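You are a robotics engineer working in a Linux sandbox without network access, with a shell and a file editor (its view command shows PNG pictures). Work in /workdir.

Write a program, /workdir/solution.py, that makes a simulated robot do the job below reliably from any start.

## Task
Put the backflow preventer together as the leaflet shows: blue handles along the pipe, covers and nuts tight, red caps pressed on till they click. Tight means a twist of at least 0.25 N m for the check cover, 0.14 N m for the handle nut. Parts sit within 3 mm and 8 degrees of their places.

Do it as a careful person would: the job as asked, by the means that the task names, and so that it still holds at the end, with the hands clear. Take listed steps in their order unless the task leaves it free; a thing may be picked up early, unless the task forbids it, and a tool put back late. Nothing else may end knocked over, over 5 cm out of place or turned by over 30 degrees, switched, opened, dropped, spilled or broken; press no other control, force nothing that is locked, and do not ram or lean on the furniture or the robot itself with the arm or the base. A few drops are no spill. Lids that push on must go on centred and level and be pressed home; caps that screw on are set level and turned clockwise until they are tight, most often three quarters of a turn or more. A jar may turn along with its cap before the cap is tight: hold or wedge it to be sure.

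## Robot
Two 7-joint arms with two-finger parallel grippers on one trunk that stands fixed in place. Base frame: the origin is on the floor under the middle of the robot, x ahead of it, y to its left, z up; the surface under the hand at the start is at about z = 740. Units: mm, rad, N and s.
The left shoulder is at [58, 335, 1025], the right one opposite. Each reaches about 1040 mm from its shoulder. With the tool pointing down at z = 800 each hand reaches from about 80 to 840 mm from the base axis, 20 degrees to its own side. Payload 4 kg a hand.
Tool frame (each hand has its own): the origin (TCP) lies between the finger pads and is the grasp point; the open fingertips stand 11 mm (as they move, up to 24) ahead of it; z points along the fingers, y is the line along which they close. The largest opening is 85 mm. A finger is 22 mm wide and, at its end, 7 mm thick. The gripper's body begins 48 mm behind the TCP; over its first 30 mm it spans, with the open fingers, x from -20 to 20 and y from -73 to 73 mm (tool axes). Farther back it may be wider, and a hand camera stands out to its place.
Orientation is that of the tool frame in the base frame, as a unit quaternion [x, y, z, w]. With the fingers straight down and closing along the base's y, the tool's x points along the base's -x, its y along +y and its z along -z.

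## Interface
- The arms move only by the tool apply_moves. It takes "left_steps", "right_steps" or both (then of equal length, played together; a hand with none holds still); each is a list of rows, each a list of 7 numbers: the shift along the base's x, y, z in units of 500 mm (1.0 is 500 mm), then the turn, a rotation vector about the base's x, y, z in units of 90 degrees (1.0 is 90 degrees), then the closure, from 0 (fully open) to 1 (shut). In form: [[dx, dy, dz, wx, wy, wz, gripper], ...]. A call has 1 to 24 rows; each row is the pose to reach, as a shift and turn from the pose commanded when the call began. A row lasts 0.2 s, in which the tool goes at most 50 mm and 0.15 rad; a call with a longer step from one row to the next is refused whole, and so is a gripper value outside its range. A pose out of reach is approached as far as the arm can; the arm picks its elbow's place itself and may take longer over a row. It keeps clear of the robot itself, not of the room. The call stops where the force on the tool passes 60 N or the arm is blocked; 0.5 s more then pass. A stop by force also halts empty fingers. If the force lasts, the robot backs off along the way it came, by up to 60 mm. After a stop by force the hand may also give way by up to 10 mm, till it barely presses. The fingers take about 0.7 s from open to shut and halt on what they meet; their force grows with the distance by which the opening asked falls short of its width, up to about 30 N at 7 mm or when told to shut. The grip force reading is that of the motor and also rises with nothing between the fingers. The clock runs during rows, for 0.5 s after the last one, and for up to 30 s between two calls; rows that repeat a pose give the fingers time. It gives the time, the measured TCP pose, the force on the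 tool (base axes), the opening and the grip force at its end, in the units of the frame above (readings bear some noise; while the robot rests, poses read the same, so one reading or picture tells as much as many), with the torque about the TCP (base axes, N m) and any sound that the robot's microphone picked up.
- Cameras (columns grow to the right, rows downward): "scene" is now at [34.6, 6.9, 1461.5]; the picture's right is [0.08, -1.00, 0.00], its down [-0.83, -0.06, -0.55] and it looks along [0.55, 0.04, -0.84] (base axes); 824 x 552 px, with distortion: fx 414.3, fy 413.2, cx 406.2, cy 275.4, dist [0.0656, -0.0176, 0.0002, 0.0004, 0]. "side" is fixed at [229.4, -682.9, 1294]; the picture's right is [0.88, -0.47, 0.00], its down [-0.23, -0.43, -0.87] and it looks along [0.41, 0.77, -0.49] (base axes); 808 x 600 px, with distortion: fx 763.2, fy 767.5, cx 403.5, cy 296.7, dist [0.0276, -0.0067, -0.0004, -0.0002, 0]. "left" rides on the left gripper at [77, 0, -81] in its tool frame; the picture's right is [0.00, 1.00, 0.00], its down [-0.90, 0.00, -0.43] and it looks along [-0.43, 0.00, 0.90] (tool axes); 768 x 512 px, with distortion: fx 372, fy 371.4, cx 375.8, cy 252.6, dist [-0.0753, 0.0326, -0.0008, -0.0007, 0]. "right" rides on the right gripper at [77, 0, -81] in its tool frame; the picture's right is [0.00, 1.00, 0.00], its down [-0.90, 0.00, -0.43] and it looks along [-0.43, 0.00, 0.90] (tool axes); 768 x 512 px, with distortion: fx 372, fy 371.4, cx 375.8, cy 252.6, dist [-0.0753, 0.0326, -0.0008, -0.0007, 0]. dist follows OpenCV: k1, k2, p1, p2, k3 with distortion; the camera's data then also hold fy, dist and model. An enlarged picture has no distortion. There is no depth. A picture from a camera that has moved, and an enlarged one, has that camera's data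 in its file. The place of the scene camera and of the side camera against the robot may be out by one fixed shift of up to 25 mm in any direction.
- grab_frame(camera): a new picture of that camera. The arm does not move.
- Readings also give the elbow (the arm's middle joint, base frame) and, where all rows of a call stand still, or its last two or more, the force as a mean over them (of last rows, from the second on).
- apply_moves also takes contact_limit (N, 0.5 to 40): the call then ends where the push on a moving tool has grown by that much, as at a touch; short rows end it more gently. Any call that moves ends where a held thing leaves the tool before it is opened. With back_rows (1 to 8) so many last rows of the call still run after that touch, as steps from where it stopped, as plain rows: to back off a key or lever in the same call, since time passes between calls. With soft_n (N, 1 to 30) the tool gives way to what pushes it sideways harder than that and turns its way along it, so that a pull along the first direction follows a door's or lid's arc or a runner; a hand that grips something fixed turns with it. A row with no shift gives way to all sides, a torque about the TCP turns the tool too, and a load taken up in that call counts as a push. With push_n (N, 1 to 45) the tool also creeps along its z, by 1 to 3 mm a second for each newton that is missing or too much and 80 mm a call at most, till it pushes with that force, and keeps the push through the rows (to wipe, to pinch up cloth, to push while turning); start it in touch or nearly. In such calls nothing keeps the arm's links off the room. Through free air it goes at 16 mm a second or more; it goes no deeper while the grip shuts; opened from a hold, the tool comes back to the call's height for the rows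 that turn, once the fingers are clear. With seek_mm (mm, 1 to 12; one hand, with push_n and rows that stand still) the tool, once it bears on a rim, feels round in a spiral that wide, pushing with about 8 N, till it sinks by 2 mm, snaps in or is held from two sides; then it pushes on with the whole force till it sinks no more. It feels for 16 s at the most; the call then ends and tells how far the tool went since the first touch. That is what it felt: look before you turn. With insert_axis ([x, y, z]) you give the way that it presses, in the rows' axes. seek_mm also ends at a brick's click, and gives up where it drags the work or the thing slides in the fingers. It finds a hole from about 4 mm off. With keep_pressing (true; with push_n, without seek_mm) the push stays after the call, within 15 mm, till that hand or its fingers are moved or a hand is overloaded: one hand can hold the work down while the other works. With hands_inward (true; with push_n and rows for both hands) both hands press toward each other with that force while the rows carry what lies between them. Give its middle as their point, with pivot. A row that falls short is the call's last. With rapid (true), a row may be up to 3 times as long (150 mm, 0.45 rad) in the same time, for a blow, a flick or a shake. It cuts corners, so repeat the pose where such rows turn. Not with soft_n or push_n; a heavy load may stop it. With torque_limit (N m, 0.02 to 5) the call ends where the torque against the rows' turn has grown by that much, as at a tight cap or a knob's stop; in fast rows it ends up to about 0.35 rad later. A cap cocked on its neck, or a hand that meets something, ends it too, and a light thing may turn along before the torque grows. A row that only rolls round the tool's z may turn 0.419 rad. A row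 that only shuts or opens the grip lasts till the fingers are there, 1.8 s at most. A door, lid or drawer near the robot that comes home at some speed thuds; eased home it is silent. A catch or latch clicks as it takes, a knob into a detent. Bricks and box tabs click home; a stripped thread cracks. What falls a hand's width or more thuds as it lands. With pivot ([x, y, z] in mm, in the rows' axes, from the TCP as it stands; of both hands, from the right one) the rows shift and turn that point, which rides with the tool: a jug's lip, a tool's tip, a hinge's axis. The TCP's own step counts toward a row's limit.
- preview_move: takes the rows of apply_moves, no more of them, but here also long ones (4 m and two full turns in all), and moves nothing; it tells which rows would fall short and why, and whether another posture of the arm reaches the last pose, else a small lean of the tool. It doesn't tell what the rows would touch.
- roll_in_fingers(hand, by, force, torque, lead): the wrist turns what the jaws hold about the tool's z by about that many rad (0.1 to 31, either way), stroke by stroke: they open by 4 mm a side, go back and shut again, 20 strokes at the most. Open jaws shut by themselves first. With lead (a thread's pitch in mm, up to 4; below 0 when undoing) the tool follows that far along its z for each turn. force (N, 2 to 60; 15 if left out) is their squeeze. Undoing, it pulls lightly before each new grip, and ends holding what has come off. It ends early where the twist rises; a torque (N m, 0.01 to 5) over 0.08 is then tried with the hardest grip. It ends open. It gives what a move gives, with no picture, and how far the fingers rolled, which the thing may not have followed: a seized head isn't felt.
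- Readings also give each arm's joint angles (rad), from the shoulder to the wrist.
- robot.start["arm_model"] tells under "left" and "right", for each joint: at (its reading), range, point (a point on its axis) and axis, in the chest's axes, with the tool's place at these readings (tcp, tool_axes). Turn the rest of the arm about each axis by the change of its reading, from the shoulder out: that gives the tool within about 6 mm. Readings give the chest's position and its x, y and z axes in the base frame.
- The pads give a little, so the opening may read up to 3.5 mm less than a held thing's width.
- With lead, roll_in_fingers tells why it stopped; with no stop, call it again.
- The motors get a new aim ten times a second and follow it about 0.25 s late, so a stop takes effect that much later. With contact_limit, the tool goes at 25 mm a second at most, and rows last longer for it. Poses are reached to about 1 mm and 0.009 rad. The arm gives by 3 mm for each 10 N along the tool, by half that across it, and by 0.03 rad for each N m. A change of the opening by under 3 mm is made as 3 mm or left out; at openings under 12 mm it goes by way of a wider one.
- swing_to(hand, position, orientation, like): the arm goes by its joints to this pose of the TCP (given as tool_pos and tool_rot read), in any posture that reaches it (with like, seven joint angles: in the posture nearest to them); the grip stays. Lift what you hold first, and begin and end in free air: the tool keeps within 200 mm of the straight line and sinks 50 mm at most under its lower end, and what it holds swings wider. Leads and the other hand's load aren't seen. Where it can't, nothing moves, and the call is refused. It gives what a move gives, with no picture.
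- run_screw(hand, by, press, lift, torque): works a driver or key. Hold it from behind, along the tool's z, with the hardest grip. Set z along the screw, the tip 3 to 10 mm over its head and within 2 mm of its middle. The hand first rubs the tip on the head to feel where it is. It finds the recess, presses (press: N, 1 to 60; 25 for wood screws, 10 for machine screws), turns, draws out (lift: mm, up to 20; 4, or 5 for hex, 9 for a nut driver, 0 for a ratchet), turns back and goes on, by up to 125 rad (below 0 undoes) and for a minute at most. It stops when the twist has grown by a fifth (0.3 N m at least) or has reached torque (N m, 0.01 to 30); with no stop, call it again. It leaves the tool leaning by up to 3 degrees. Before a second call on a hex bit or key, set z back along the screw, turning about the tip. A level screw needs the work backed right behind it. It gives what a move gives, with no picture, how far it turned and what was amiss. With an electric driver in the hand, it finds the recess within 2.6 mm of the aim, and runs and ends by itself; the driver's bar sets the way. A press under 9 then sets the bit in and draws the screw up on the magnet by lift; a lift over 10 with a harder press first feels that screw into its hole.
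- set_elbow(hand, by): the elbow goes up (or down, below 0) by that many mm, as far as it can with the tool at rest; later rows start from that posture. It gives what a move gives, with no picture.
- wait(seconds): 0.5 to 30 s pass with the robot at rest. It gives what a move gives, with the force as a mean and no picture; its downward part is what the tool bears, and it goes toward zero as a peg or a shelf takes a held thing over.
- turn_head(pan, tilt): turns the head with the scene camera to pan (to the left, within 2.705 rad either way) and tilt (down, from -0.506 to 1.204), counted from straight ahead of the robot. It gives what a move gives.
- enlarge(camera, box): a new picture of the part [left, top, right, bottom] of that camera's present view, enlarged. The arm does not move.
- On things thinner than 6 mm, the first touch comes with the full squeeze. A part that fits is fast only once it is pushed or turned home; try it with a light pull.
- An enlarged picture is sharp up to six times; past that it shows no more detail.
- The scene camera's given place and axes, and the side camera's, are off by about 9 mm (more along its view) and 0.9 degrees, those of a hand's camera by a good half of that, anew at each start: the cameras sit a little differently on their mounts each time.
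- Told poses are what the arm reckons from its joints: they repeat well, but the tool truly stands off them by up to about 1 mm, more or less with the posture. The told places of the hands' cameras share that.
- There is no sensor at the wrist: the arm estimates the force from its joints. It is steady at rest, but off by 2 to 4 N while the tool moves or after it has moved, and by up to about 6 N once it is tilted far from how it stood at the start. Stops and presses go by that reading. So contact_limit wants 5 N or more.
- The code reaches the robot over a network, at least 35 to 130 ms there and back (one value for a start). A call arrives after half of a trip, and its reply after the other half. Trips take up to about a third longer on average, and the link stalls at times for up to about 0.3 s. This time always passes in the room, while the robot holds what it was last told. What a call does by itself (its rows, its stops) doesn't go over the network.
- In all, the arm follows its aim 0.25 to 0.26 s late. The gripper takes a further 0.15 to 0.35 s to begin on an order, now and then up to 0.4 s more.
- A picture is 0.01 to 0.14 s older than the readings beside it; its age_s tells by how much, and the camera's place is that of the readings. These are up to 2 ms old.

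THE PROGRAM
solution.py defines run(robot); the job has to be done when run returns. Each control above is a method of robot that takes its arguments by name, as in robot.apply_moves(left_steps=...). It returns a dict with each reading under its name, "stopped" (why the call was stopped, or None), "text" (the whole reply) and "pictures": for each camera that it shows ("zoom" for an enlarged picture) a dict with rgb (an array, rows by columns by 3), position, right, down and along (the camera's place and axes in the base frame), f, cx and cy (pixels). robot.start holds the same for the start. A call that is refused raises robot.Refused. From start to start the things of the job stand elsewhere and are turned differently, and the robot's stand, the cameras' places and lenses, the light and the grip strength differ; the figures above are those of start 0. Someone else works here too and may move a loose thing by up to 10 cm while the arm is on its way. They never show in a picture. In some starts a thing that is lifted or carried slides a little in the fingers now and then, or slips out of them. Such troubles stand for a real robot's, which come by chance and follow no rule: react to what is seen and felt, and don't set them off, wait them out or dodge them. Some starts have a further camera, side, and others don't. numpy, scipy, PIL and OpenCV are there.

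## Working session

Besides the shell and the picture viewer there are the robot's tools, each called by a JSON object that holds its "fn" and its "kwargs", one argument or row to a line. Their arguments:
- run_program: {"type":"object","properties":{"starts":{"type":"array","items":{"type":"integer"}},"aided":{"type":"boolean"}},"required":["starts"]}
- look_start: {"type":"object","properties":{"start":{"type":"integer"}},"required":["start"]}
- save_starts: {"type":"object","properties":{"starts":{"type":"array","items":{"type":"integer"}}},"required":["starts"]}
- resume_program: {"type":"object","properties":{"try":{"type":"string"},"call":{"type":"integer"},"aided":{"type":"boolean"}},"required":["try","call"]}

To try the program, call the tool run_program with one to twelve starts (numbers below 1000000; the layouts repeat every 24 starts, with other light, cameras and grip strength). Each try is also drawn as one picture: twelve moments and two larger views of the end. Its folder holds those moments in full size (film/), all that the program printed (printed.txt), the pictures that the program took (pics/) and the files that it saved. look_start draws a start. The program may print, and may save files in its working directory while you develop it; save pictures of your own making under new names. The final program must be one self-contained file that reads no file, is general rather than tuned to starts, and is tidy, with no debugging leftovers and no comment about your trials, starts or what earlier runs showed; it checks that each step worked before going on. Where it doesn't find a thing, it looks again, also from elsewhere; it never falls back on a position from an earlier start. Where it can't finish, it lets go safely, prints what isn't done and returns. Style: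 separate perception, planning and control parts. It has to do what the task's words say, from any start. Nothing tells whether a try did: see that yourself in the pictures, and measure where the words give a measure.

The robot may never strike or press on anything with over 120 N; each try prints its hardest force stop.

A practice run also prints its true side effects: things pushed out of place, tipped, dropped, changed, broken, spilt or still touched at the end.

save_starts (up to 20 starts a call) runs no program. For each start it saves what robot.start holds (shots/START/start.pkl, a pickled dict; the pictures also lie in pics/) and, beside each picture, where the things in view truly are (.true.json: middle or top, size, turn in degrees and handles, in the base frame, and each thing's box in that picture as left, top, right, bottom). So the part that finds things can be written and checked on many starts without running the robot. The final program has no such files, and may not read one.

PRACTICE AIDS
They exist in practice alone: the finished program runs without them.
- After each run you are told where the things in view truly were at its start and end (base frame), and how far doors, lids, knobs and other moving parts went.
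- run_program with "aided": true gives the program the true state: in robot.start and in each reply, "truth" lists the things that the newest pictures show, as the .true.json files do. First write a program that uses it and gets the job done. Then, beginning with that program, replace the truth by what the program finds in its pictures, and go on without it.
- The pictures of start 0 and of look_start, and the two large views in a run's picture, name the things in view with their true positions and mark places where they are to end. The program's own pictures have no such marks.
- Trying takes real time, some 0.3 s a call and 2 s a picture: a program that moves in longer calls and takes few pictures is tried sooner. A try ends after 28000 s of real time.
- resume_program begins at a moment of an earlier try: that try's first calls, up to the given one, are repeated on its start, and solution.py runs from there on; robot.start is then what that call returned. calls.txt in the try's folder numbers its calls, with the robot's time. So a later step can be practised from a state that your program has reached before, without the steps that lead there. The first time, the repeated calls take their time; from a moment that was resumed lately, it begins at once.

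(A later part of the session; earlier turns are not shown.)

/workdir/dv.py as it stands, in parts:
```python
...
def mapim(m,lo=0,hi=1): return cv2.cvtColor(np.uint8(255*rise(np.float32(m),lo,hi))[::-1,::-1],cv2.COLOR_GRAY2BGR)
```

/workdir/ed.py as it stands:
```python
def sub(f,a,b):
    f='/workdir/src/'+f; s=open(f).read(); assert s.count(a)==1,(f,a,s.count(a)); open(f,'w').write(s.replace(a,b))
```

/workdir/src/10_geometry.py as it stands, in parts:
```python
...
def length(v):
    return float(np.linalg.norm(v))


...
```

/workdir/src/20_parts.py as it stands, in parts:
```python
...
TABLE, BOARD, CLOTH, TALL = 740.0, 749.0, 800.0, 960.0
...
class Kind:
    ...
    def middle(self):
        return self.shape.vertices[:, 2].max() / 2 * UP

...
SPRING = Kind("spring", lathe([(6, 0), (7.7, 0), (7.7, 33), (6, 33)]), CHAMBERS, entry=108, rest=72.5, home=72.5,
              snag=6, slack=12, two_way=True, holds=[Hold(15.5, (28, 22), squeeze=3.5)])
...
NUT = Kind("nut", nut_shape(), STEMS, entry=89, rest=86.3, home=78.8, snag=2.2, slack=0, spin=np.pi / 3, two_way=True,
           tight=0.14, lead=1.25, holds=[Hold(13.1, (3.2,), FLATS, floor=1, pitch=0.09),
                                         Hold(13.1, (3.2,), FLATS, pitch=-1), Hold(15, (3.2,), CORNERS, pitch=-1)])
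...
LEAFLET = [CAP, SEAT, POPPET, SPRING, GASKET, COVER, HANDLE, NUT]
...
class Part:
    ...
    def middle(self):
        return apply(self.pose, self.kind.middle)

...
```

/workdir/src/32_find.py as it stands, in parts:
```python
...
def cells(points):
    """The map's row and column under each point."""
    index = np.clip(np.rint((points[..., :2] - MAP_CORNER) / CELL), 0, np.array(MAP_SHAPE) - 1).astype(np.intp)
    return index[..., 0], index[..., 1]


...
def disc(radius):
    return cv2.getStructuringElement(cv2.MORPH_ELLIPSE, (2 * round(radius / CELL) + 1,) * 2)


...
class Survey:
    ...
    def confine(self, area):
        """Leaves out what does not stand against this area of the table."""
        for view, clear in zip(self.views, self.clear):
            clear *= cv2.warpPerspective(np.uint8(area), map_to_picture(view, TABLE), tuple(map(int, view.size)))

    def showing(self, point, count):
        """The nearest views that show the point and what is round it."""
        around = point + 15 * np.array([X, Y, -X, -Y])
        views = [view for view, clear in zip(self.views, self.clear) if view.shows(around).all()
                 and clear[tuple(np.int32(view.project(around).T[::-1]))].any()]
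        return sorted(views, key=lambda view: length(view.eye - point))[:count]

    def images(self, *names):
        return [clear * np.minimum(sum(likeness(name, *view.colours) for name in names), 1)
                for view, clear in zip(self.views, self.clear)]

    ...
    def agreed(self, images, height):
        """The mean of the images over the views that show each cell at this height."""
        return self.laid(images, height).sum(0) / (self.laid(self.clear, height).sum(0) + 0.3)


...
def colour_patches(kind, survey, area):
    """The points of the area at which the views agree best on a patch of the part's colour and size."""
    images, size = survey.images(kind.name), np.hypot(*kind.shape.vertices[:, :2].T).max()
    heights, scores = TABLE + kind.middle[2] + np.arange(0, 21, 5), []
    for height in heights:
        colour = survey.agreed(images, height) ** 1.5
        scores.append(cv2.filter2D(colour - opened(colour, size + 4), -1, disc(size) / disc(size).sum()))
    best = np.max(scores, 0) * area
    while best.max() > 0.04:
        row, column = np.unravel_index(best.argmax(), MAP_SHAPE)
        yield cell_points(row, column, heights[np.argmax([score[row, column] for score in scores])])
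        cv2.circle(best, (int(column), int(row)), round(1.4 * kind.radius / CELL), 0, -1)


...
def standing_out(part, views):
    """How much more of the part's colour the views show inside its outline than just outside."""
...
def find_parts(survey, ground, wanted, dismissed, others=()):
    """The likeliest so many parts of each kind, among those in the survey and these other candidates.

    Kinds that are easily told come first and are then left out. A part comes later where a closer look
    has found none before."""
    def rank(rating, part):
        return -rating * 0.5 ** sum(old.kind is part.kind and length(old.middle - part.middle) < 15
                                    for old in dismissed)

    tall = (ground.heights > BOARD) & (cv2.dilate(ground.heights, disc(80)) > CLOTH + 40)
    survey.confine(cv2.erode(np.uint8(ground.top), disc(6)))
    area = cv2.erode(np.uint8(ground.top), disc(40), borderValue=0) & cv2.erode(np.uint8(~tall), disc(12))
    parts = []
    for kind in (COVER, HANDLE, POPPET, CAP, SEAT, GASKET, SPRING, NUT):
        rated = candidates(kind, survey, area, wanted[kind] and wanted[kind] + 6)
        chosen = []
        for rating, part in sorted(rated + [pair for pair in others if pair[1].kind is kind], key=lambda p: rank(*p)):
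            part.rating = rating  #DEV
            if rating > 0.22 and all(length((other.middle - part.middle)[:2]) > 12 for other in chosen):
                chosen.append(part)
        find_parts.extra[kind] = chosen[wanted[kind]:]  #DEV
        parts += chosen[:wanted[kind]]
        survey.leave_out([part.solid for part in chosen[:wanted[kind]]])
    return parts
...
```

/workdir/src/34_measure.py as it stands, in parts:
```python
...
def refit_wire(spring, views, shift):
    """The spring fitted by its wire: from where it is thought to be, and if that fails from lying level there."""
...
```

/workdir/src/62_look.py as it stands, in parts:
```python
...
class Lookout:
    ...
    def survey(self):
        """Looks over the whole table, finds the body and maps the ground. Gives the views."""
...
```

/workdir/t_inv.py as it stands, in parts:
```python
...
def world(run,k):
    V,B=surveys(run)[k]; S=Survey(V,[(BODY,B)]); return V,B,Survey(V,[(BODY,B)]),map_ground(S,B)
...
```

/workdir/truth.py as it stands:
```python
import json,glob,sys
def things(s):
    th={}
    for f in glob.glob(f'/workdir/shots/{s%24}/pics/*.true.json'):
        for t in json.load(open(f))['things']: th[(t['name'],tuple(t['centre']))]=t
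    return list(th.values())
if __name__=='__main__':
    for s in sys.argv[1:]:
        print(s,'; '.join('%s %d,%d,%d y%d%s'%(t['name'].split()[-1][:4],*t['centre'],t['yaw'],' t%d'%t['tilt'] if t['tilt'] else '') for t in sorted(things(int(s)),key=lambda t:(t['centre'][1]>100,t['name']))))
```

View /workdir/tmp/a.png

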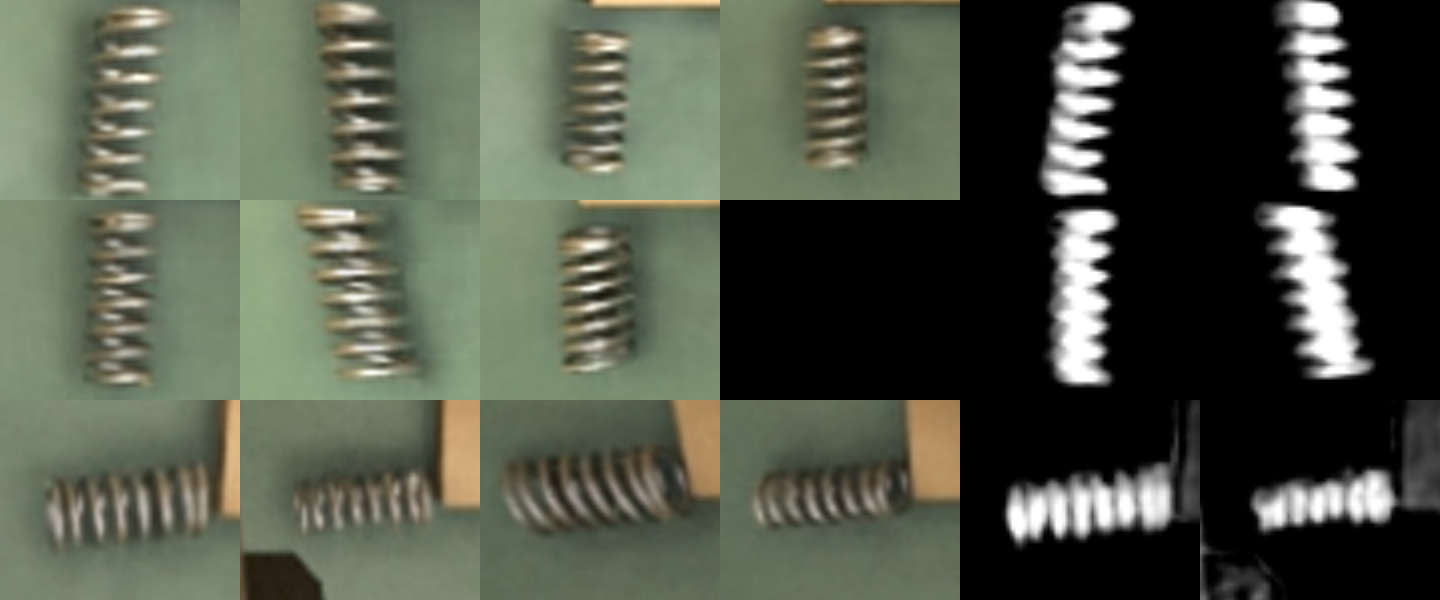

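```bash
cd /workdir && cat > t_spr.py <<'E'
from t_inv import *
ims=[]
for run,j in (('037_start70',0),('037_start113',1)):
    V,B,S,g=world(run,j)
    rgb=np.dstack([S.agreed([np.float32(v.rgb[...,c])*cl for v,cl in zip(S.views,S.clear)],748) for c in (2,1,0)])
    tall = (g.heights > BOARD) & (cv2.dilate(g.heights, disc(80)) > CLOTH + 40)
    S.confine(cv2.erode(np.uint8(g.top), disc(6)))
    area = cv2.erode(np.uint8(g.top), disc(40), borderValue=0) & cv2.erode(np.uint8(~tall), disc(12))
    a=np.ascontiguousarray(np.uint8(rgb.clip(0,255)))
    cv2.drawContours(a,cv2.findContours(np.uint8(area),cv2.RETR_LIST,cv2.CHAIN_APPROX_NONE)[0],-1,(0,0,255),1)
    b=mapim(S.agreed(S.images('spring'),750))
    b=np.ascontiguousarray(b)
    for k,q in enumerate(itertools.islice(colour_patches(SPRING,S,area),30)):
        r,c=cells(q); cv2.putText(b,str(k),(int(759-c)+6,int(419-r)),0,.4,(0,255,255),1)
    ims.append(np.hstack([a[::-1,::-1],b]))
    if j==0: im0=V[2].rgb[...,::-1]; im1=V[9].rgb[...,::-1]
ims.append(np.hstack([im0,im1])[:,:1520])
cv2.imwrite('tmp/a.png',np.vstack(ims))
E
rm -f tmp/a.png; python3 t_spr.py
```

```text
(no output)
```

View /workdir/tmp/a.png

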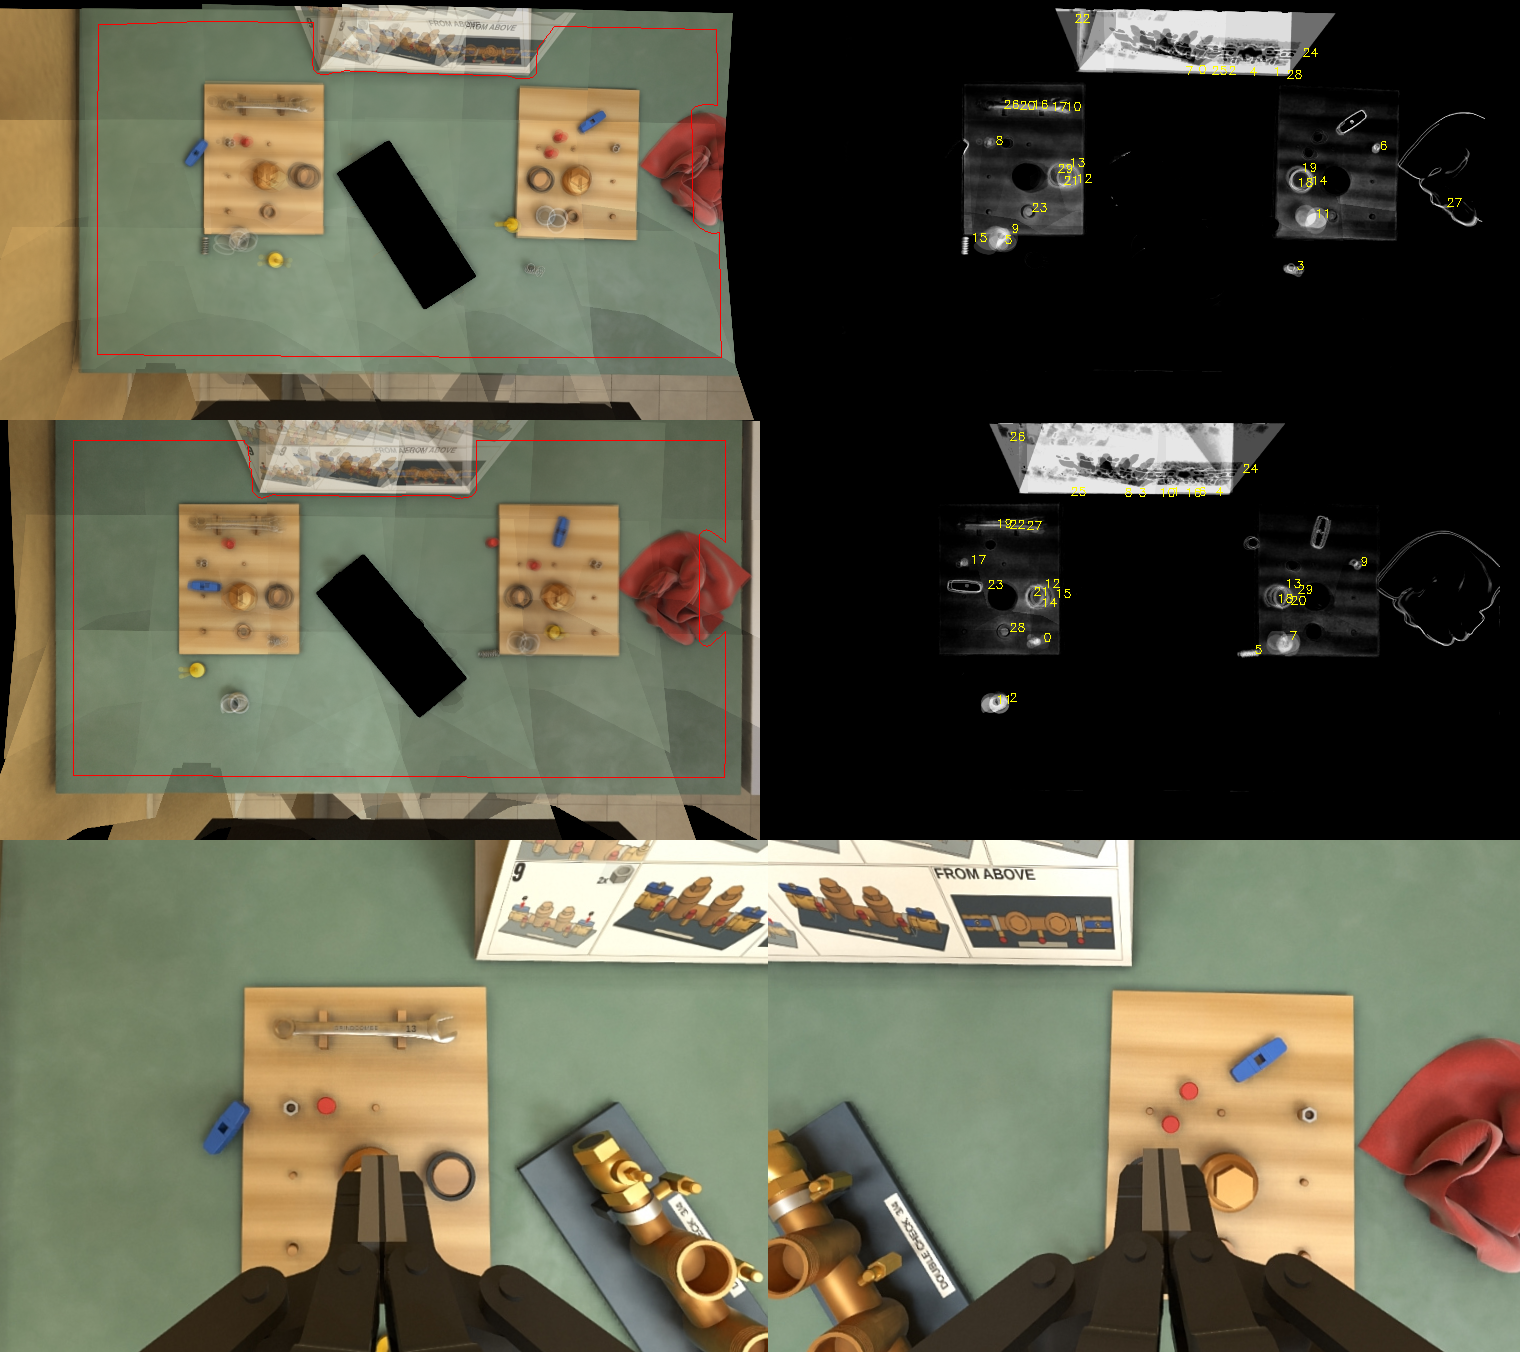

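```bash
cd /workdir && python3 - <<'E'
from ed import sub
sub('32_find.py','''    heights, scores = TABLE + kind.middle[2] + np.arange(0, 21, 5), []
''','''    heights, scores = TABLE + np.arange(min(size, kind.middle[2]), kind.middle[2] + 21, 5), []
''')
sub('32_find.py','''    survey.confine(cv2.erode(np.uint8(ground.top), disc(6)))
    area = cv2.erode(np.uint8(ground.top), disc(40), borderValue=0) & cv2.erode(np.uint8(~tall), disc(12))
''','''    survey.confine(cv2.erode(np.uint8(ground.top), disc(6)) & cv2.erode(np.uint8(~tall), disc(20)))
    area = cv2.erode(np.uint8(ground.top), disc(40), borderValue=0) & cv2.erode(np.uint8(~tall), disc(26))
''')
E
cat > t_spr.py <<'E'
from t_inv import *
import dv
def spy(kind,survey,area,count):
    r=orig(kind,survey,area,count)
    if kind is SPRING:
        th=[t for t in T.things(s) if t['name'].endswith('spring')]; o=[]
        for rating,p in r:
            vs=survey.showing(p.middle,4); t0=time.time(); w=refit_wire(p,vs,1.5); d=min(length(p.middle-t['centre']) for t in th); dw=min(length(w.middle-t['centre']) for t in th)
            o.append('%s%.2f/w%.2f/o%.2f%s'%('*' if d<14 else '',rating,w.match,standing_out(w,vs),'[d%.0f>%.0f t%.0f]'%(d,dw,np.degrees(w.tilt)) if d<14 else ''))
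        print(s,j,' '.join(o),'%.1fs'%(time.time()-t0),flush=True)
    return r
orig=dv.candidates; dv.candidates=spy
for run in sys.argv[1:]:
    s=int(run.split('start')[1])
    for j in range(3):
        V,B,S,g=world(run,j); find_parts(S,g,{k:len(k.places)*(k is not NUT) for k in LEAFLET},[])
E
(python3 t_spr.py 037_start70 037_start100 > tmp/o1.txt 2>&1 & python3 t_spr.py 037_start107 037_start113 > tmp/o2.txt 2>&1; wait); cat tmp/o1.txt tmp/o2.txt
```

```text
70 0 *0.41/w0.43/o0.37[d4>2 t0] 0.26/w0.22/o0.26 0.30/w0.23/o0.30 0.27/w0.11/o0.10 *0.32/w0.44/o0.44[d9>2 t92] 0.17/w0.09/o0.17 0.08/w0.10/o0.08 0.13/w0.22/o0.20 2.2s
70 1 *0.47/w0.26/o0.63[d6>7 t3] *0.36/w0.43/o0.44[d2>3 t86] 0.11/w0.24/o0.25 0.24/w0.23/o0.24 0.22/w0.14/o0.21 0.11/w0.14/o0.13 0.16/w0.19/o0.00 0.19/w0.23/o0.07 2.2s
70 2 *0.51/w0.29/o0.54[d4>5 t10] 0.31/w0.31/o0.36 0.24/w0.20/o0.25 *0.39/w0.31/o0.42[d4>4 t88] 0.09/w0.25/o0.28 0.13/w0.17/o0.16 0.16/w0.08/o0.23 0.16/w0.24/o0.11 2.3s
100 0 *0.64/w0.46/o0.78[d2>2 t0] *0.44/w0.26/o0.46[d2>3 t90] 0.09/w0.11/o0.15 0.18/w0.07/o0.18 0.13/w0.12/o0.16 0.16/w0.12/o0.02 0.16/w0.09/o0.20 2.2s
100 1 *0.52/w0.39/o0.67[d2>2 t0] 0.26/w0.22/o0.36 *0.49/w0.18/o0.47[d4>3 t75] 0.37/w0.26/o0.38 0.11/w0.13/o0.17 0.09/w0.33/o0.27 1.4s
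100 2 *0.63/w0.42/o0.78[d1>2 t0] 0.24/w0.23/o0.33 *0.37/w0.22/o0.41[d10>3 t80] 0.11/w0.12/o0.15 0.11/w0.13/o0.18 0.09/w0.13/o0.17 0.18/w0.07/o0.23 3.8s
107 0 *0.70/w0.42/o0.64[d3>3 t0] *0.45/w0.18/o0.50[d3>5 t92] 0.23/w0.14/o0.31 0.15/w0.08/o0.15 0.15/w0.07/o0.22 0.16/w0.10/o0.09 0.29/w0.27/o0.25 0.08/w0.20/o0.21 2.1s
107 1 *0.38/w0.19/o0.48[d5>7 t90] *0.50/w0.53/o0.41[d3>3 t9] 0.11/w0.09/o0.08 0.20/w0.14/o0.21 0.13/w0.19/o0.16 0.22/w0.18/o0.25 0.11/w0.10/o0.00 0.16/w0.04/o0.20 2.2s
107 2 *0.54/w0.50/o0.45[d3>5 t18] *0.39/w0.29/o0.48[d4>4 t91] 0.30/w0.33/o0.34 0.17/w0.14/o0.27 0.13/w0.24/o0.20 0.20/w0.20/o0.14 0.10/w0.27/o0.26 0.17/w0.07/o0.23 2.2s
113 0 *0.50/w0.29/o0.49[d2>1 t0] *0.38/w0.32/o0.40[d7>3 t95] 0.26/w0.24/o0.27 0.10/w0.22/o0.14 0.19/w0.21/o0.25 0.28/w0.23/o0.32 0.14/w0.10/o0.13 3.3s
113 1 *0.52/w0.29/o0.38[d2>6 t22] *0.32/w0.18/o0.42[d9>1 t89] 0.21/w0.13/o0.24 0.13/w0.15/o0.16 0.17/w0.21/o0.19 0.14/w0.14/o0.07 0.22/w0.08/o0.23 2.1s
113 2 *0.50/w0.30/o0.44[d2>4 t11] *0.31/w0.18/o0.36[d6>4 t76] 0.26/w0.21/o0.24 0.20/w0.10/o0.23 0.15/w0.07/o0.14 0.14/w0.11/o0.00 0.21/w0.09/o0.10 2.2s
```

```bash
cd /workdir && sed -n '311,332p;352,377p;440,460p;490,505p;540,556p' runs/031_start86/say.txt | cut -c1-230
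```

```text
===== poppet left (42, 0) [441. 365. 751.] 642.5 real 790
  .345 646.8  right_s=17 [400.2, -450.3, 1000.1] F[-0.5, 0.6, 0.1] T0.1 o60.0/0.1 q[-0.9, 1.2, 0.1]
  .346 649.1  left_st=8 [428.5, 364.6, 848.3] F[0.6, 0.3, -0.6] T0.01 o39.6/0.0 q[-0.4, 0.7, -0.2]
  .348 654.5  left_st=23 [434.0, 359.5, 849.3] F[-1.2, 0.9, 0.8] T0.07 o39.6/0.1 q[-0.9, 0.7, 1.5]
inspect poppet [440.27 366.38 750.59] moved [-0.85  1.35 -0.22] foot 740.0 tilt 104.7 match 0.65 out 0.80
  .350 660.4  left_st=23 [435.9, 368.2, 849.0] F[0.1, 1.9, 1.0] T0.03 o39.6/0.1 q[-0.4, 0.5, -0.3]
  .351 664.5  left_st=17 [437.3, 373.1, 849.0] F[-0.5, 0.6, 0.9] T-0.05 o39.6/0.1 q[0.0, 0.6, -1.5]
inspect poppet [440.15 366.67 750.61] moved [-0.97  1.64 -0.21] foot 740.0 tilt 104.6 match 0.63 out 0.78
plan (90, 39, 2) w 9 cost 61.3 lean 21 -> (42, 0) cost 54.6 drop 3.3 lean 90
  .353 670.7  left_st=23 [425.1, 361.4, 828.1] F[0.3, 0.5, 0.8] T0.01 o18.7/0.1 q[-0.4, 0.4, 0.1]
  .354 676.1  left_st=24 [414.4, 351.7, 789.8] F[0.4, 1.4, 1.4] T0.02 o18.7/0.0 q[-0.6, 0.7, 1.4]
last look match 0.88 all 0.65 [-0.21 -0.13 -0.09]
  .356 677.6  left_st=3 [414.5, 351.7, 790.0] F[0.3, 1.4, 1.4] T0.02 o18.7/0.0 q[-0.6, 0.7, 1.4]
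  .357 680.3  contact=6.0 left_st=10 [420.1, 359.4, 768.7] F[-1.4, 1.3, 5.9] T-0.08 o18.7/0.0 q[-0.5, 0.7, 1.3]
  .358 681.7  left_st=2 [420.3, 359.3, 768.2] F[-0.7, 2.2, 5.1] T0.0 o8.4/36.5 q[-0.5, 0.7, 1.3]
  .359 684.3  contact=15 left_st=10 [420.1, 359.7, 792.2] F[0.4, 2.1, 1.0] T0.07 o8.4/36.7 q[-0.6, 0.7, 1.4]
load poppet shift [ 0.51  0.69 -0.6 ] turn [-0.  -1.2 -0.9] match 0.69
  .361 690.0  left_st=24 [567.0, 9.4, 893.8] F[1.3, 3.3, 3.8] T-0.2 o7.9/36.8 q[-1.5, 0.5, 1.7]
body [-1.25 11.3   0.07] [ 0.01 -0.    0.45] z 738.37 match 0.24
SETBACK poppet Missing the body is not where it was
  .363 695.2  left_st=21 [455.9, 151.0, 792.6] F[-1.0, 0.5, 1.3] T0.06 o7.9/37.3 q[-0.0, 0.6, -0.2]
  .364 697.6  contact=6.0 left_st=9 [456.7, 150.6, 777.5] F[1.2, 1.3, 3.0] T0.06 o7.9/36.4 q[-0.0, 0.5, -0.2]
  .393 754.2  left_st=17 [563.7, -3.2, 924.8] F[1.0, 0.7, 0.4] T-0.03 o0.0/29.5 q[-0.4, 1.3, 0.3]
  .395 759.6  left_st=23 [571.1, -5.2, 926.1] F[-1.0, 0.9, 1.7] T-0.03 o0.0/29.8 q[0.1, 1.2, -1.7]
inspect poppet [570.07 -14.87 815.61] moved [  0.24  -1.4  -12.11] foot 792.1 tilt 175.2 match 0.00 out 0.00
  .397 765.5  left_st=23 [566.3, -11.5, 926.5] F[-0.6, 0.4, 1.6] T0.03 o0.0/29.5 q[-0.4, 1.2, 0.5]
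  .398 769.2  left_st=15 [561.5, -16.3, 925.8] F[-0.9, 1.1, 1.4] T-0.01 o0.0/29.8 q[-0.6, 1.2, 1.7]
inspect poppet [570.75 -14.6  816.34] moved [  0.93  -1.14 -11.37] foot 792.8 tilt 170.3 match 0.00 out 0.00
  at place poppet [ 0.07  0.19 -2.11] tilt 2.1 yaw -2 match 0.00 no
  at place poppet [-2.61 -2.26 37.89] tilt 170.3 yaw -175 match 0.00 no
===== poppet left (42, 0) [441. 155. 753.] 769.2 real 940
  .400 772.5  left_st=9 [447.3, 166.1, 850.6] F[0.8, -0.5, 0.1] T0.04 o40.1/0.2 q[-0.6, 0.8, 1.3]
  .402 777.9  left_st=23 [449.0, 157.9, 851.4] F[0.2, 1.6, 1.4] T0.12 o40.1/0.0 q[0.0, 1.0, -0.6]
inspect poppet [438.17 155.58 750.49] moved [-2.44  0.76 -2.32] foot 740.0 tilt 104.9 match 0.59 out 0.73
  .404 782.6  left_st=17 [435.9, 162.8, 851.3] F[0.4, 1.0, 1.7] T-0.02 o40.1/0.1 q[0.4, 0.6, -1.8]
inspect poppet [438.06 155.66 750.5 ] moved [-2.55  0.85 -2.31] foot 740.0 tilt 104.8 match 0.61 out 0.79
plan (90, 39, 2) w 9 cost 7.2 lean 15 -> (42, 0) cost 54.6 drop 3.3 lean 90
  .406 789.0  left_st=24 [464.2, 148.6, 791.6] F[0.7, 0.0, -0.8] T0.16 o18.7/0.0 q[-0.1, 1.0, -0.2]
last look match 0.86 all 0.64 [ 0.29 -0.07  0.  ]
  .408 790.4  left_st=3 [464.3, 148.6, 791.7] F[0.6, 0.1, -0.8] T0.16 o18.7/0.0 q[-0.1, 1.0, -0.2]
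  .409 793.0  contact=6.0 left_st=10 [459.1, 150.1, 767.6] F[0.4, 0.2, -0.1] T0.04 o18.7/0.0 q[-0.1, 1.0, -0.2]
  .410 794.5  left_st=2 [459.2, 150.0, 767.7] F[0.3, 0.3, 0.0] T0.04 o8.9/37.0 q[-0.1, 1.0, -0.2]
  .411 797.1  contact=15 left_st=10 [459.4, 150.3, 792.6] F[0.6, 0.5, 0.1] T0.11 o8.9/37.2 q[-0.1, 1.0, -0.2]
load poppet shift [ 0.73  0.44 -0.54] turn [-0.  -0.5 -0.7] match 0.80
  .413 802.0  left_st=20 [568.2, 8.4, 896.3] F[-0.2, 4.0, 5.0] T0.04 o8.9/36.4 q[-1.5, 0.5, 1.8]
body [-3.53 12.51 -0.09] [-0.   -0.    0.58] z 739.81 match 0.26
SETBACK poppet Missing the body is not where it was
  .415 806.6  left_st=18 [359.8, -153.9, 791.5] F[-0.5, 1.1, 1.1] T0.15 o8.9/36.6 q[0.1, 0.9, 0.1]
  .482 962.2  right_s=17 [400.1, -450.6, 999.9] F[0.3, 2.1, -0.8] T0.09 o16.8/0.0 q[-0.5, 1.1, 0.2] stops so far: 1
  .483 965.3  left_st=12 [420.7, 188.1, 851.1] F[0.7, 2.4, 0.4] T0.11 o40.1/0.0 q[0.1, 0.7, 0.4] stops so far: 1
  .485 970.7  left_st=23 [429.0, 188.5, 851.7] F[-0.1, 1.5, 2.2] T-0.01 o40.1/0.0 q[0.6, 0.7, -1.3] stops so far: 1
inspect poppet [433.62 184.57 750.49] moved [ 2.66  4.06 -3.3 ] foot 740.0 tilt 104.9 match 0.64 out 0.79
  .487 976.6  left_st=23 [425.3, 181.9, 852.3] F[-0.3, 0.4, 0.6] T0.1 o40.1/0.0 q[0.0, 0.5, 0.6] stops so far: 1
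  .488 980.6  left_st=17 [423.1, 177.4, 852.2] F[0.1, 1.9, 1.4] T0.14 o40.1/0.0 q[-0.3, 0.6, 1.7] stops so far: 1
inspect poppet [433.55 184.44 750.46] moved [ 2.59  3.93 -3.33] foot 740.0 tilt 105.0 match 0.63 out 0.84
plan (90, 39, 2) w 9 cost 7.6 lean 15 -> (42, 0) cost 54.7 drop 3.3 lean 90
  .490 986.9  left_st=23 [439.7, 199.1, 821.4] F[0.9, -0.4, 1.1] T-0.08 o18.7/0.0 q[0.1, 0.6, 0.2] stops so far: 1
  .491 990.3  left_st=14 [446.3, 208.9, 791.4] F[0.5, -0.2, 1.7] T0.01 o18.7/0.0 q[0.4, 0.8, -0.6] stops so far: 1
last look match 0.86 all 0.66 [ 0.18  0.17 -0.06]
  .493 991.8  left_st=3 [447.6, 207.8, 791.4] F[0.2, 0.1, 1.1] T0.04 o18.7/0.0 q[0.4, 0.8, -0.6] stops so far: 1
  .494 994.4  contact=6.0 left_st=10 [443.5, 203.5, 767.8] F[1.9, 0.9, 1.6] T0.05 o18.7/0.1 q[0.3, 0.8, -0.6] stops so far: 1
  .495 996.0  left_st=2 [443.6, 203.5, 768.0] F[1.7, 1.0, 1.9] T0.05 o8.9/36.9 q[0.3, 0.8, -0.6] stops so far: 1
  .496 998.6  contact=15 left_st=10 [444.0, 203.1, 792.9] F[1.8, 1.8, 0.9] T-0.01 o8.9/36.6 q[0.4, 0.8, -0.6] stops so far: 1
load poppet shift [ 0.64  0.47 -0.45] turn [-0.  -0.6 -0.7] match 0.81
  .498 1004.2  left_st=24 [566.4, 13.2, 896.8] F[-0.2, 4.4, 5.6] T0.03 o8.9/36.5 q[-0.8, 0.8, 2.7] stops so far: 1
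  .499 1005.5  left_st=3 [568.3, 8.9, 895.9] F[-0.5, 4.8, 6.1] T0.01 o8.9/37.0 q[-0.8, 0.8, 2.8] stops so far: 1
body [-0.03 12.54 -0.02] [-0.    0.    0.68] z 739.95 match 0.24
SETBACK poppet Missing the body is not where it was
  .501 1010.5  left_st=20 [453.4, 141.2, 792.2] F[0.7, 0.7, 2.1] T0.13 o8.9/36.7 q[0.4, 0.6, 0.4] stops so far: 1
  .538 1085.6  left_st=9 [456.9, 153.0, 850.6] F[0.6, 0.3, 0.3] T0.07 o40.1/0.0 q[-0.2, 0.8, 1.9] stops so far: 1
  .540 1091.0  left_st=23 [456.0, 144.9, 850.5] F[-0.7, -0.4, -0.2] T0.05 o40.1/0.0 q[0.5, 1.1, -0.1] stops so far: 1
inspect poppet [445.59 145.77 750.46] moved [-1.51  0.78 -1.87] foot 740.0 tilt 105.2 match 0.58 out 0.74
  .542 1095.6  left_st=17 [445.8, 153.8, 850.3] F[-0.6, 1.5, 2.0] T0.08 o40.1/0.0 q[0.8, 0.9, -1.2] stops so far: 1
inspect poppet [445.57 145.96 750.48] moved [-1.53  0.97 -1.84] foot 740.0 tilt 105.1 match 0.58 out 0.79
plan (90, 39, 2) w 9 cost 7.2 lean 15 -> (42, 0) cost 55.0 drop 3.3 lean 90
  .544 1102.0  left_st=24 [469.3, 132.0, 791.8] F[0.0, 1.1, 0.2] T0.09 o18.7/0.1 q[0.3, 1.1, 0.3] stops so far: 1
last look match 0.87 all 0.61 [ 0.19 -0.21 -0.06]
  .546 1103.4  left_st=3 [469.9, 132.5, 791.0] F[0.4, 1.0, -0.7] T0.11 o18.7/0.1 q[0.3, 1.1, 0.3] stops so far: 1
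  .547 1106.0  contact=6.0 left_st=10 [463.5, 135.1, 767.3] F[0.1, 1.1, 0.1] T0.22 o18.7/0.0 q[0.3, 1.0, 0.3] stops so far: 1
  .548 1107.7  left_st=2 [463.6, 135.1, 767.4] F[0.2, 1.2, 0.4] T0.22 o8.9/37.0 q[0.3, 1.0, 0.3] stops so far: 1
  .549 1110.3  contact=15 left_st=10 [464.1, 135.1, 792.9] F[0.6, 1.8, 0.4] T0.12 o8.9/36.8 q[0.3, 1.1, 0.3] stops so far: 1
load poppet shift [ 0.75  0.44 -0.5 ] turn [ 0.  -0.7 -0.7] match 0.83
  .551 1115.0  left_st=19 [568.6, 8.2, 895.8] F[0.1, 3.1, 3.7] T-0.08 o8.9/37.1 q[-0.9, 0.8, 2.7] stops so far: 1
body [-0.14  6.15 -0.03] [-0.   -0.    0.01] z 740.01 match 0.18
SETBACK poppet Missing the body is not where it was
inspect poppet [ 354.87 -145.3   750.39] moved [-0.19 -0.11  0.6 ] foot 740.0 tilt 105.1 match 0.60 out 0.72
  .596 1215.5  right_s=23 [349.4, -146.8, 848.1] F[-0.1, -0.6, 0.6] T0.17 o40.1/0.0 q[-0.9, 0.6, -0.4] stops so far: 1
  .597 1219.5  right_s=17 [346.7, -142.2, 848.6] F[0.0, 0.4, -1.2] T0.21 o40.1/0.1 q[-1.2, 1.0, 0.9] stops so far: 1
inspect poppet [ 354.46 -145.06  750.39] moved [-0.6   0.13  0.59] foot 740.0 tilt 105.1 match 0.60 out 0.78
plan (90, 39, 2) w 9 cost 7.6 lean 15 -> (42, 0) cost 55.4 drop 3.3 lean 90
  .599 1225.8  right_s=23 [361.7, -160.9, 820.9] F[-1.3, 0.6, -1.5] T0.02 o18.7/0.0 q[-0.7, 0.5, -0.8] stops so far: 1
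  .600 1229.2  right_s=14 [367.8, -169.1, 791.6] F[0.3, -0.4, 0.8] T0.05 o18.7/0.0 q[-0.5, 0.5, -1.4] stops so far: 1
last look match 0.84 all 0.63 [ 0.2  -0.3  -0.01]
  .602 1230.7  right_s=3 [369.0, -168.9, 790.7] F[-0.4, -0.6, -1.2] T0.01 o18.7/0.1 q[-0.5, 0.5, -1.4] stops so far: 1
  .603 1233.1  contact=6.0 right_s=9 [364.6, -163.2, 768.1] F[0.8, -0.7, 0.3] T0.14 o18.7/0.0 q[-0.4, 0.4, -1.4] stops so far: 1
  .604 1234.6  right_s=2 [364.5, -163.3, 767.1] F[0.9, -0.9, 0.5] T0.15 o8.9/37.4 q[-0.4, 0.4, -1.4] stops so far: 1
  .605 1237.2  contact=15 right_s=10 [364.7, -163.3, 792.4] F[-0.4, -0.9, -1.8] T0.01 o8.9/36.7 q[-0.5, 0.5, -1.4] stops so far: 1
load poppet shift [ 1.01 -0.05  0.43] turn [ 0.  -0.2  0.1] match 0.79
  .607 1242.8  right_s=24 [567.2, -35.7, 895.3] F[0.3, 0.4, -1.7] T-0.11 o8.9/37.3 q[-1.8, 0.6, 1.1] the right upper arm leant on something, up to 6 N stops so far: 1
  .608 1243.9  right_s=2 [566.4, -35.4, 894.8] F[0.4, 0.9, -1.4] T-0.12 o8.9/36.9 q[-1.8, 0.6, 1.1] the right upper arm leant on something, up to 6 N stops so far: 1
body [0.01 0.78 0.12] [-0.   -0.    0.09] z 740.02 match 0.78
  .610 1245.5  right_s=4 [565.1, -31.2, 878.2] F[0.0, -0.1, -1.4] T-0.04 o8.9/36.7 q[-1.7, 0.6, 1.2] the right upper arm leant on something, up to 36 N hardest press of base, trunk or arm so far: 36 N stops so far: 1
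```

```bash
cd /workdir && grep -n -E "SETBACK|^plan|=====" runs/031_start79/say.txt | cut -c1-200 | sed -n 1,70p
```

```text
61:===== cap left (0, -40) [711. 349. 757.] 154.9 real 232
66:plan (0, 11, 7) w 16.8 cost 0.0 lean 0 -> (0, -40) cost 0.0 drop 0.0 lean 0
102:===== cap right (86, -40) [ 727. -228.  745.] 234.3 real 327
110:plan (160, 8, 3.5) w 16.8 cost 15.6 lean 20 -> [300.    0.  748.4] cost 46.4 drop 3.9 lean 70
123:SETBACK cap Unreachable a pose was out of reach
147:===== cap right (86, -40) [ 544. -650.  765.] 331.8 real 481
154:SETBACK cap Missing the cap is not where it was seen
174:===== cap right (86, -40) [ 523. -398.  755.] 409.3 real 583
181:plan (150, 8, 2) w 16.8 cost 24.3 lean 30 -> [ 420.  -200.   748.4] cost 27.9 drop 2.9 lean 60
196:===== cap right (86, -40) [ 428. -204.  751.] 480.5 real 675
206:plan (-60, 11, 2) w 16.8 cost 19.6 lean 30 -> (86, -40) cost 22.1 drop 0.0 lean 60
209:SETBACK cap Setback the cap has moved
212:===== cap right (86, -40) [ 425. -206.  748.] 524.4 real 718
218:SETBACK cap Missing the cap is not where it was seen
238:===== cap right (86, -40) [ 489. -278.  745.] 574.2 real 790
245:plan (70, 11, 2) w 16.8 cost 88.0 lean 25 -> (86, -40) cost 43.7 drop 0.0 lean 70
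304:SETBACK cap Setback the cap does not go in
337:===== cap left (86, -40) [341.  81. 749.] 751.5 real 1033
343:plan (0, 11, 7) w 16.8 cost 0.0 lean 0 -> (86, -40) cost 0.0 drop 0.0 lean 0
377:===== cap right (-86, -40) [ 755. -373.  755.] 812.8 real 1109
382:plan (10, 11, 7) w 16.8 cost 1.4 lean 10 -> (-86, -40) cost 0.7 drop 0.0 lean 10
415:===== seat left (-42, 0) [474. 260. 755.] 868.1 real 1173
420:plan (0, 27, 5) w 36 cost 1.6 lean 0 -> (-42, 0) cost 1.0 drop 0.8 lean 0
441:===== seat right (42, 0) [ 547. -298.  763.] 909.6 real 1217
446:plan (0, 27, 5) w 36 cost 1.6 lean 0 -> (42, 0) cost 1.0 drop 0.8 lean 0
468:===== poppet left (42, 0) [449. 149. 763.] 951.8 real 1263
473:plan (0, 39, 7) w 9 cost 0.0 lean 0 -> (42, 0) cost 0.0 drop 0.0 lean 0
494:===== poppet right (-42, 0) [ 544. -369.  773.] 994.1 real 1306
499:plan (0, 39, 7) w 9 cost 0.0 lean 0 -> (-42, 0) cost 0.0 drop 0.0 lean 0
521:===== spring left (42, 0) [504. 199. 765.] 1037.0 real 1353
526:plan (0, 28, 7) w 15.5 cost 0.0 lean 0 -> (42, 0) cost 0.0 drop 0.0 lean 0
548:===== spring right (-42, 0) [ 556. -422.  765.] 1081.8 real 1403
553:plan (0, 28, 7) w 15.5 cost 0.0 lean 0 -> (-42, 0) cost 0.0 drop 0.0 lean 0
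574:===== gasket right (-42, 0) [ 616. -299.  758.] 1130.8 real 1464
578:plan (0,) w 8.8 cost -11.8 lean 36 -> (-42, 0) cost 8.5 drop 0.0 lean 36
608:===== gasket left (42, 0) [617. 181. 762.] 1189.2 real 1554
613:plan (3.141592653589793,) w 8.8 cost -11.8 lean 36 -> (42, 0) cost 8.1 drop 0.0 lean 36
641:===== cover left (42, 0) [616. 286. 767.] 1243.1 real 1626
645:plan (0, 34, 7) w 31.4 cost 0.2 lean 0 -> (42, 0) cost 0.0 drop 0.0 lean 0
654:SETBACK cover Missing stopped in row 10 (left hand): the held thing left the tool; the commanded pose is now the measured one
680:===== cover right (-42, 0) [ 616. -376.  758.] 1328.5 real 1730
685:plan (0, 34, 7) w 31.4 cost 0.0 lean 0 -> (-42, 0) cost 0.0 drop 0.0 lean 0
715:===== cover left (42, 0) [651.  86. 760.] 1483.9 real 2129
723:plan (140, 9, 7) w 54 cost 13.0 lean 40 -> [420.  160.  766.9] cost 18.6 drop 0.0 lean 50
732:SETBACK cover Setback stopped in row 16 (left hand): the arm was blocked (upper arm on something outside); the commanded pose is now the measured one
766:SETBACK cover Missing no cover was found
793:===== cover left (42, 0) [427. 132. 763.] 1649.0 real 2367
801:plan (100, 9, 7) w 54 cost 4.1 lean 17 -> [340.  80. 767.] cost 1.8 drop 0.0 lean 10
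813:===== cover left (42, 0) [357.  70. 766.] 1702.1 real 2423
820:plan (100, 9, 7) w 54 cost 3.9 lean 17 -> [340.  80. 767.] cost 1.2 drop 0.0 lean 10
832:===== cover left (42, 0) [357.  71. 767.] 1743.5 real 2468
839:plan (100, 9, 7) w 54 cost 3.9 lean 17 -> [340.  80. 767.] cost 1.2 drop 0.0 lean 10
851:===== cover left (42, 0) [357.  71. 766.] 1785.1 real 2515
858:plan (100, 9, 7) w 54 cost 3.9 lean 17 -> [340.  80. 767.] cost 1.2 drop 0.0 lean 10
870:===== cover left (42, 0) [357.  70. 767.] 1826.4 real 2565
877:plan (100, 9, 7) w 54 cost 3.9 lean 17 -> [340.  80. 767.] cost 1.2 drop 0.0 lean 10
889:===== cover left (42, 0) [356.  71. 767.] 1867.7 real 2610
896:plan (100, 9, 7) w 54 cost 3.9 lean 17 -> [340.  80. 767.] cost 1.2 drop 0.0 lean 10
908:===== cover left (42, 0) [357.  71. 767.] 1908.9 real 2657
915:plan (100, 9, 7) w 54 cost 3.9 lean 17 -> [340.  80. 767.] cost 1.2 drop 0.0 lean 10
927:===== cover left (42, 0) [357.  70. 767.] 1950.2 real 2704
934:plan (100, 9, 7) w 54 cost 3.9 lean 17 -> [340.  80. 767.] cost 1.2 drop 0.0 lean 10
947:===== cover left (42, 0) [357.  69. 767.] 1992.3 real 2750
954:plan (100, 9, 7) w 54 cost 3.9 lean 17 -> [340.  80. 767.] cost 1.2 drop 0.0 lean 10
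966:===== cover left (42, 0) [357.  71. 767.] 2033.5 real 2798
973:plan (100, 9, 7) w 54 cost 3.9 lean 17 -> [340.  80. 767.] cost 1.2 drop 0.0 lean 10
985:===== cover left (42, 0) [356.  70. 766.] 2075.1 real 2846
992:plan (100, 9, 7) w 54 cost 3.9 lean 17 -> [340.  80. 767.] cost 1.2 drop 0.0 lean 10
1004:===== handle left (128, 0) [646. 387. 750.] 2116.2 real 2893
1011:plan (20, 5.5, 2) w 57.2 cost 7.8 lean 22 -> [420. 240. 740.] cost 6.4 drop 0.9 lean 20
```

```bash
cd /workdir && for r in runs/02[346]_start* runs/031_start*; do awk -v r=$r '/^=====/{k=$2" "$3} /^plan/{p=$0; n=split($0,a,"lean "); l=a[n]+0; deep=(l>=60 && $0 ~ /-> \(/); if(deep) printf "\n%s %s lean %d:", substr(r,6), k, l} /^body/{if(deep) printf " b%s", $NF} /^lowered/{if(deep) printf " ls%s", $3} /^SETBACK/{if(deep) printf " SB"; deep=0} /at place/{if(deep) printf " @%s",$NF; deep=0}' $r/say.txt; done; echo; grep -n -A22 "lean 90" runs/026_start56/say.txt | grep -E "^[0-9]+-  \.|body" | cut -c1-120 | head -30
```

```text
023_start26 poppet left lean 80: b0.69 b0.73 ls20.03 b0.74 ls0.29 @HOME
024_start28 poppet right lean 80: b0.62 b0.67 ls-0.41 @HOME
024_start28 spring left lean 70: b0.71 b0.70 ls25.60 b0.70 ls25.44 b0.69 ls26.23 b0.69 ls26.66 SB
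024_start46 spring left lean 60: SB
024_start46 spring left lean 60: b0.73 b0.73 ls33.21 b0.72 ls33.01 b0.73 ls32.53 b0.73 ls32.94 SB
026_start52 cap right lean 60: b0.69 b0.77 ls-0.52 @HOME
026_start52 poppet left lean 80: b0.77 b0.77 ls0.38 @HOME
026_start52 spring left lean 70: SB
026_start52 spring left lean 70: SB
026_start52 spring left lean 70: SB
026_start52 spring left lean 70: SB
026_start52 spring left lean 70: SB
026_start52 spring left lean 70: SB
026_start52 spring left lean 70: SB
026_start52 spring left lean 70: SB
026_start52 spring left lean 70: SB
026_start55 cap right lean 60: b0.73 b0.80 ls0.95 @HOME
026_start56 poppet left lean 90: b0.57 b0.64 ls-0.01 @HOME
026_start62 poppet left lean 90: SB
026_start62 poppet left lean 70: b0.69 b0.73 ls20.49 b0.74 ls0.29 @HOME
026_start62 spring left lean 60: SB
026_start62 spring left lean 60: SB
026_start62 spring left lean 70: SB
026_start62 spring left lean 60: SB
026_start62 spring left lean 60: SB
026_start62 spring left lean 60: SB
026_start62 spring left lean 60: SB
026_start62 spring left lean 70: SB
026_start62 spring left lean 70: SB
026_start62 spring left lean 70: SB
026_start62 spring left lean 70: SB
026_start62 spring left lean 70: SB
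026_start64 poppet left lean 80: SB
026_start64 poppet left lean 80: b0.55 b0.68 ls19.57 b0.71 b0.72 ls18.92 b0.68 ls19.36 b0.71 ls19.18 SB
026_start64 poppet right lean 80: b0.69 b0.76 ls-0.02 @HOME
026_start64 spring left lean 60: SB
026_start64 spring left lean 70: SB
026_start64 spring left lean 60: SB
026_start64 spring left lean 70: SB
026_start64 spring left lean 70: SB
026_start64 spring left lean 70: SB
026_start64 spring left lean 60: SB
026_start64 spring left lean 70: SB
026_start64 spring left lean 70: SB
026_start64 spring left lean 70: SB
026_start67 cap left lean 60: b0.72 b0.69 ls6.58 b0.69 ls-0.26 @HOME
031_start70 spring left lean 70: SB
031_start70 spring left lean 60: SB
031_start70 spring left lean 60: SB
031_start76 cap right lean 70: b0.73 b0.77 ls1.41 @HOME
031_start76 poppet right lean 80: b0.71 b0.74 ls0.00 @HOME
031_start76 spring left lean 70: b0.74 b0.73 b0.73 b0.70 ls36.55 b0.70 ls35.58 b0.72 ls35.86 b0.70 b0.70 ls35.90 b0.70 b0.70 ls36.06 SB
031_start76 spring left lean 70: b0.70 b0.73 ls0.19 @HOME
031_start79 cap right lean 60: SB
031_start79 cap right lean 70: b0.64 b0.70 ls8.19 b0.71 ls8.07 b0.70 b0.70 ls7.91 b0.71 b0.71 ls9.69 b0.70 b0.70 ls9.67 SB
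031_start83 spring left lean 70: b0.68 b0.68 b0.70 ls36.55 b0.71 b0.67 ls35.33 b0.69 b0.73 ls16.45 b0.73 b0.73 ls29.83 b0.74 b0.72 ls15.81 SB
031_start86 poppet left lean 90: b0.24 SB
031_start86 poppet left lean 90: b0.26 SB
031_start86 poppet right lean 90: SB
031_start86 poppet left lean 90: b0.24 SB
031_start86 poppet left lean 90: b0.18 SB
031_start86 poppet right lean 90: b0.78 b0.73 ls1.06 @HOME
031_start86 spring left lean 70: b0.71 b0.73 b0.74 ls0.14 @HOME
031_start88 poppet left lean 80: b0.70 b0.74 ls0.31 @HOME
031_start88 spring left lean 70: SB
031_start88 spring left lean 70: b0.73 b0.77 ls0.30 @HOME
245-  .267 459.5  left_st=9 [423.2, 345.8, 791.8] F[1.1, -0.2, 1.0] T-0.05 o19.2/0.1 q[-0.4, 0.4, 1.2]
247-  .269 460.8  left_st=3 [423.5, 345.8, 791.7] F[1.1, 0.1, 0.7] T-0.08 o19.2/0.1 q[-0.4, 0.4, 1.2]
248-  .270 463.3  contact=6.0 left_st=10 [428.0, 348.0, 768.4] F[-0.4, -0.6, 1.6] T-0.19 o19.2/0.2 q[-0.3, 0.4, 1.0]
249-  .271 464.7  left_st=2 [428.0, 348.0, 768.4] F[-0.2, -0.7, 1.3] T-0.18 o8.4/23.4 q[-0.3, 0.4, 1.0]
250-  .272 467.2  contact=15 left_st=10 [428.9, 348.6, 793.5] F[1.0, -0.3, -1.0] T-0.24 o8.4/24.0 q[-0.4, 0.4, 1.3]
252-  .274 472.8  left_st=24 [493.4, 248.8, 893.8] F[1.7, 0.1, -0.1] T-0.15 o8.4/23.6 q[-0.2, 1.5, -2.6]
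253-  .275 478.0  left_st=8 [511.0, 222.9, 895.8] F[1.2, 0.0, 2.2] T-0.07 o8.4/24.4 q[1.1, 0.3, -2.9]
254-body [0.62 0.34 0.19] [ 0.    0.   -0.16] z 739.59 match 0.57
255-  .277 479.5  left_st=4 [511.2, 223.2, 876.0] F[2.3, -0.6, 2.7] T0.06 o8.4/23.7 q[1.1, 0.3, -2.9]
257-body [-0.11 -0.19  0.65] [-0.02  0.01  0.06] z 740.24 match 0.64
259-  .280 480.9  left_st=3 [511.4, 223.4, 876.7] F[2.0, -1.7, 2.0] T0.16 o8.4/23.7 q[1.1, 0.3, -2.8]
260-  .281 484.6  contact=6.0 left_st=16 [511.7, 222.9, 846.8] F[2.1, -1.3, 2.7] T0.14 o8.4/23.9 q[1.1, 0.3, -2.9]
262-  .282 485.8  left_st=2 [511.7, 222.9, 846.9] F[2.1, -1.2, 2.8] T0.12 o17.1/0.0 q[1.1, 0.3, -2.9]
263-  .283 487.6  left_st=6 [486.1, 206.9, 846.9] F[3.8, -1.0, 1.8] T0.14 o17.1/0.1 q[1.0, 0.5, -3.0]
264-  .284 489.1  left_st=2 [486.1, 206.9, 846.9] F[3.7, -1.0, 1.9] T0.16 o59.8/0.0 q[1.0, 0.5, -3.0]
```

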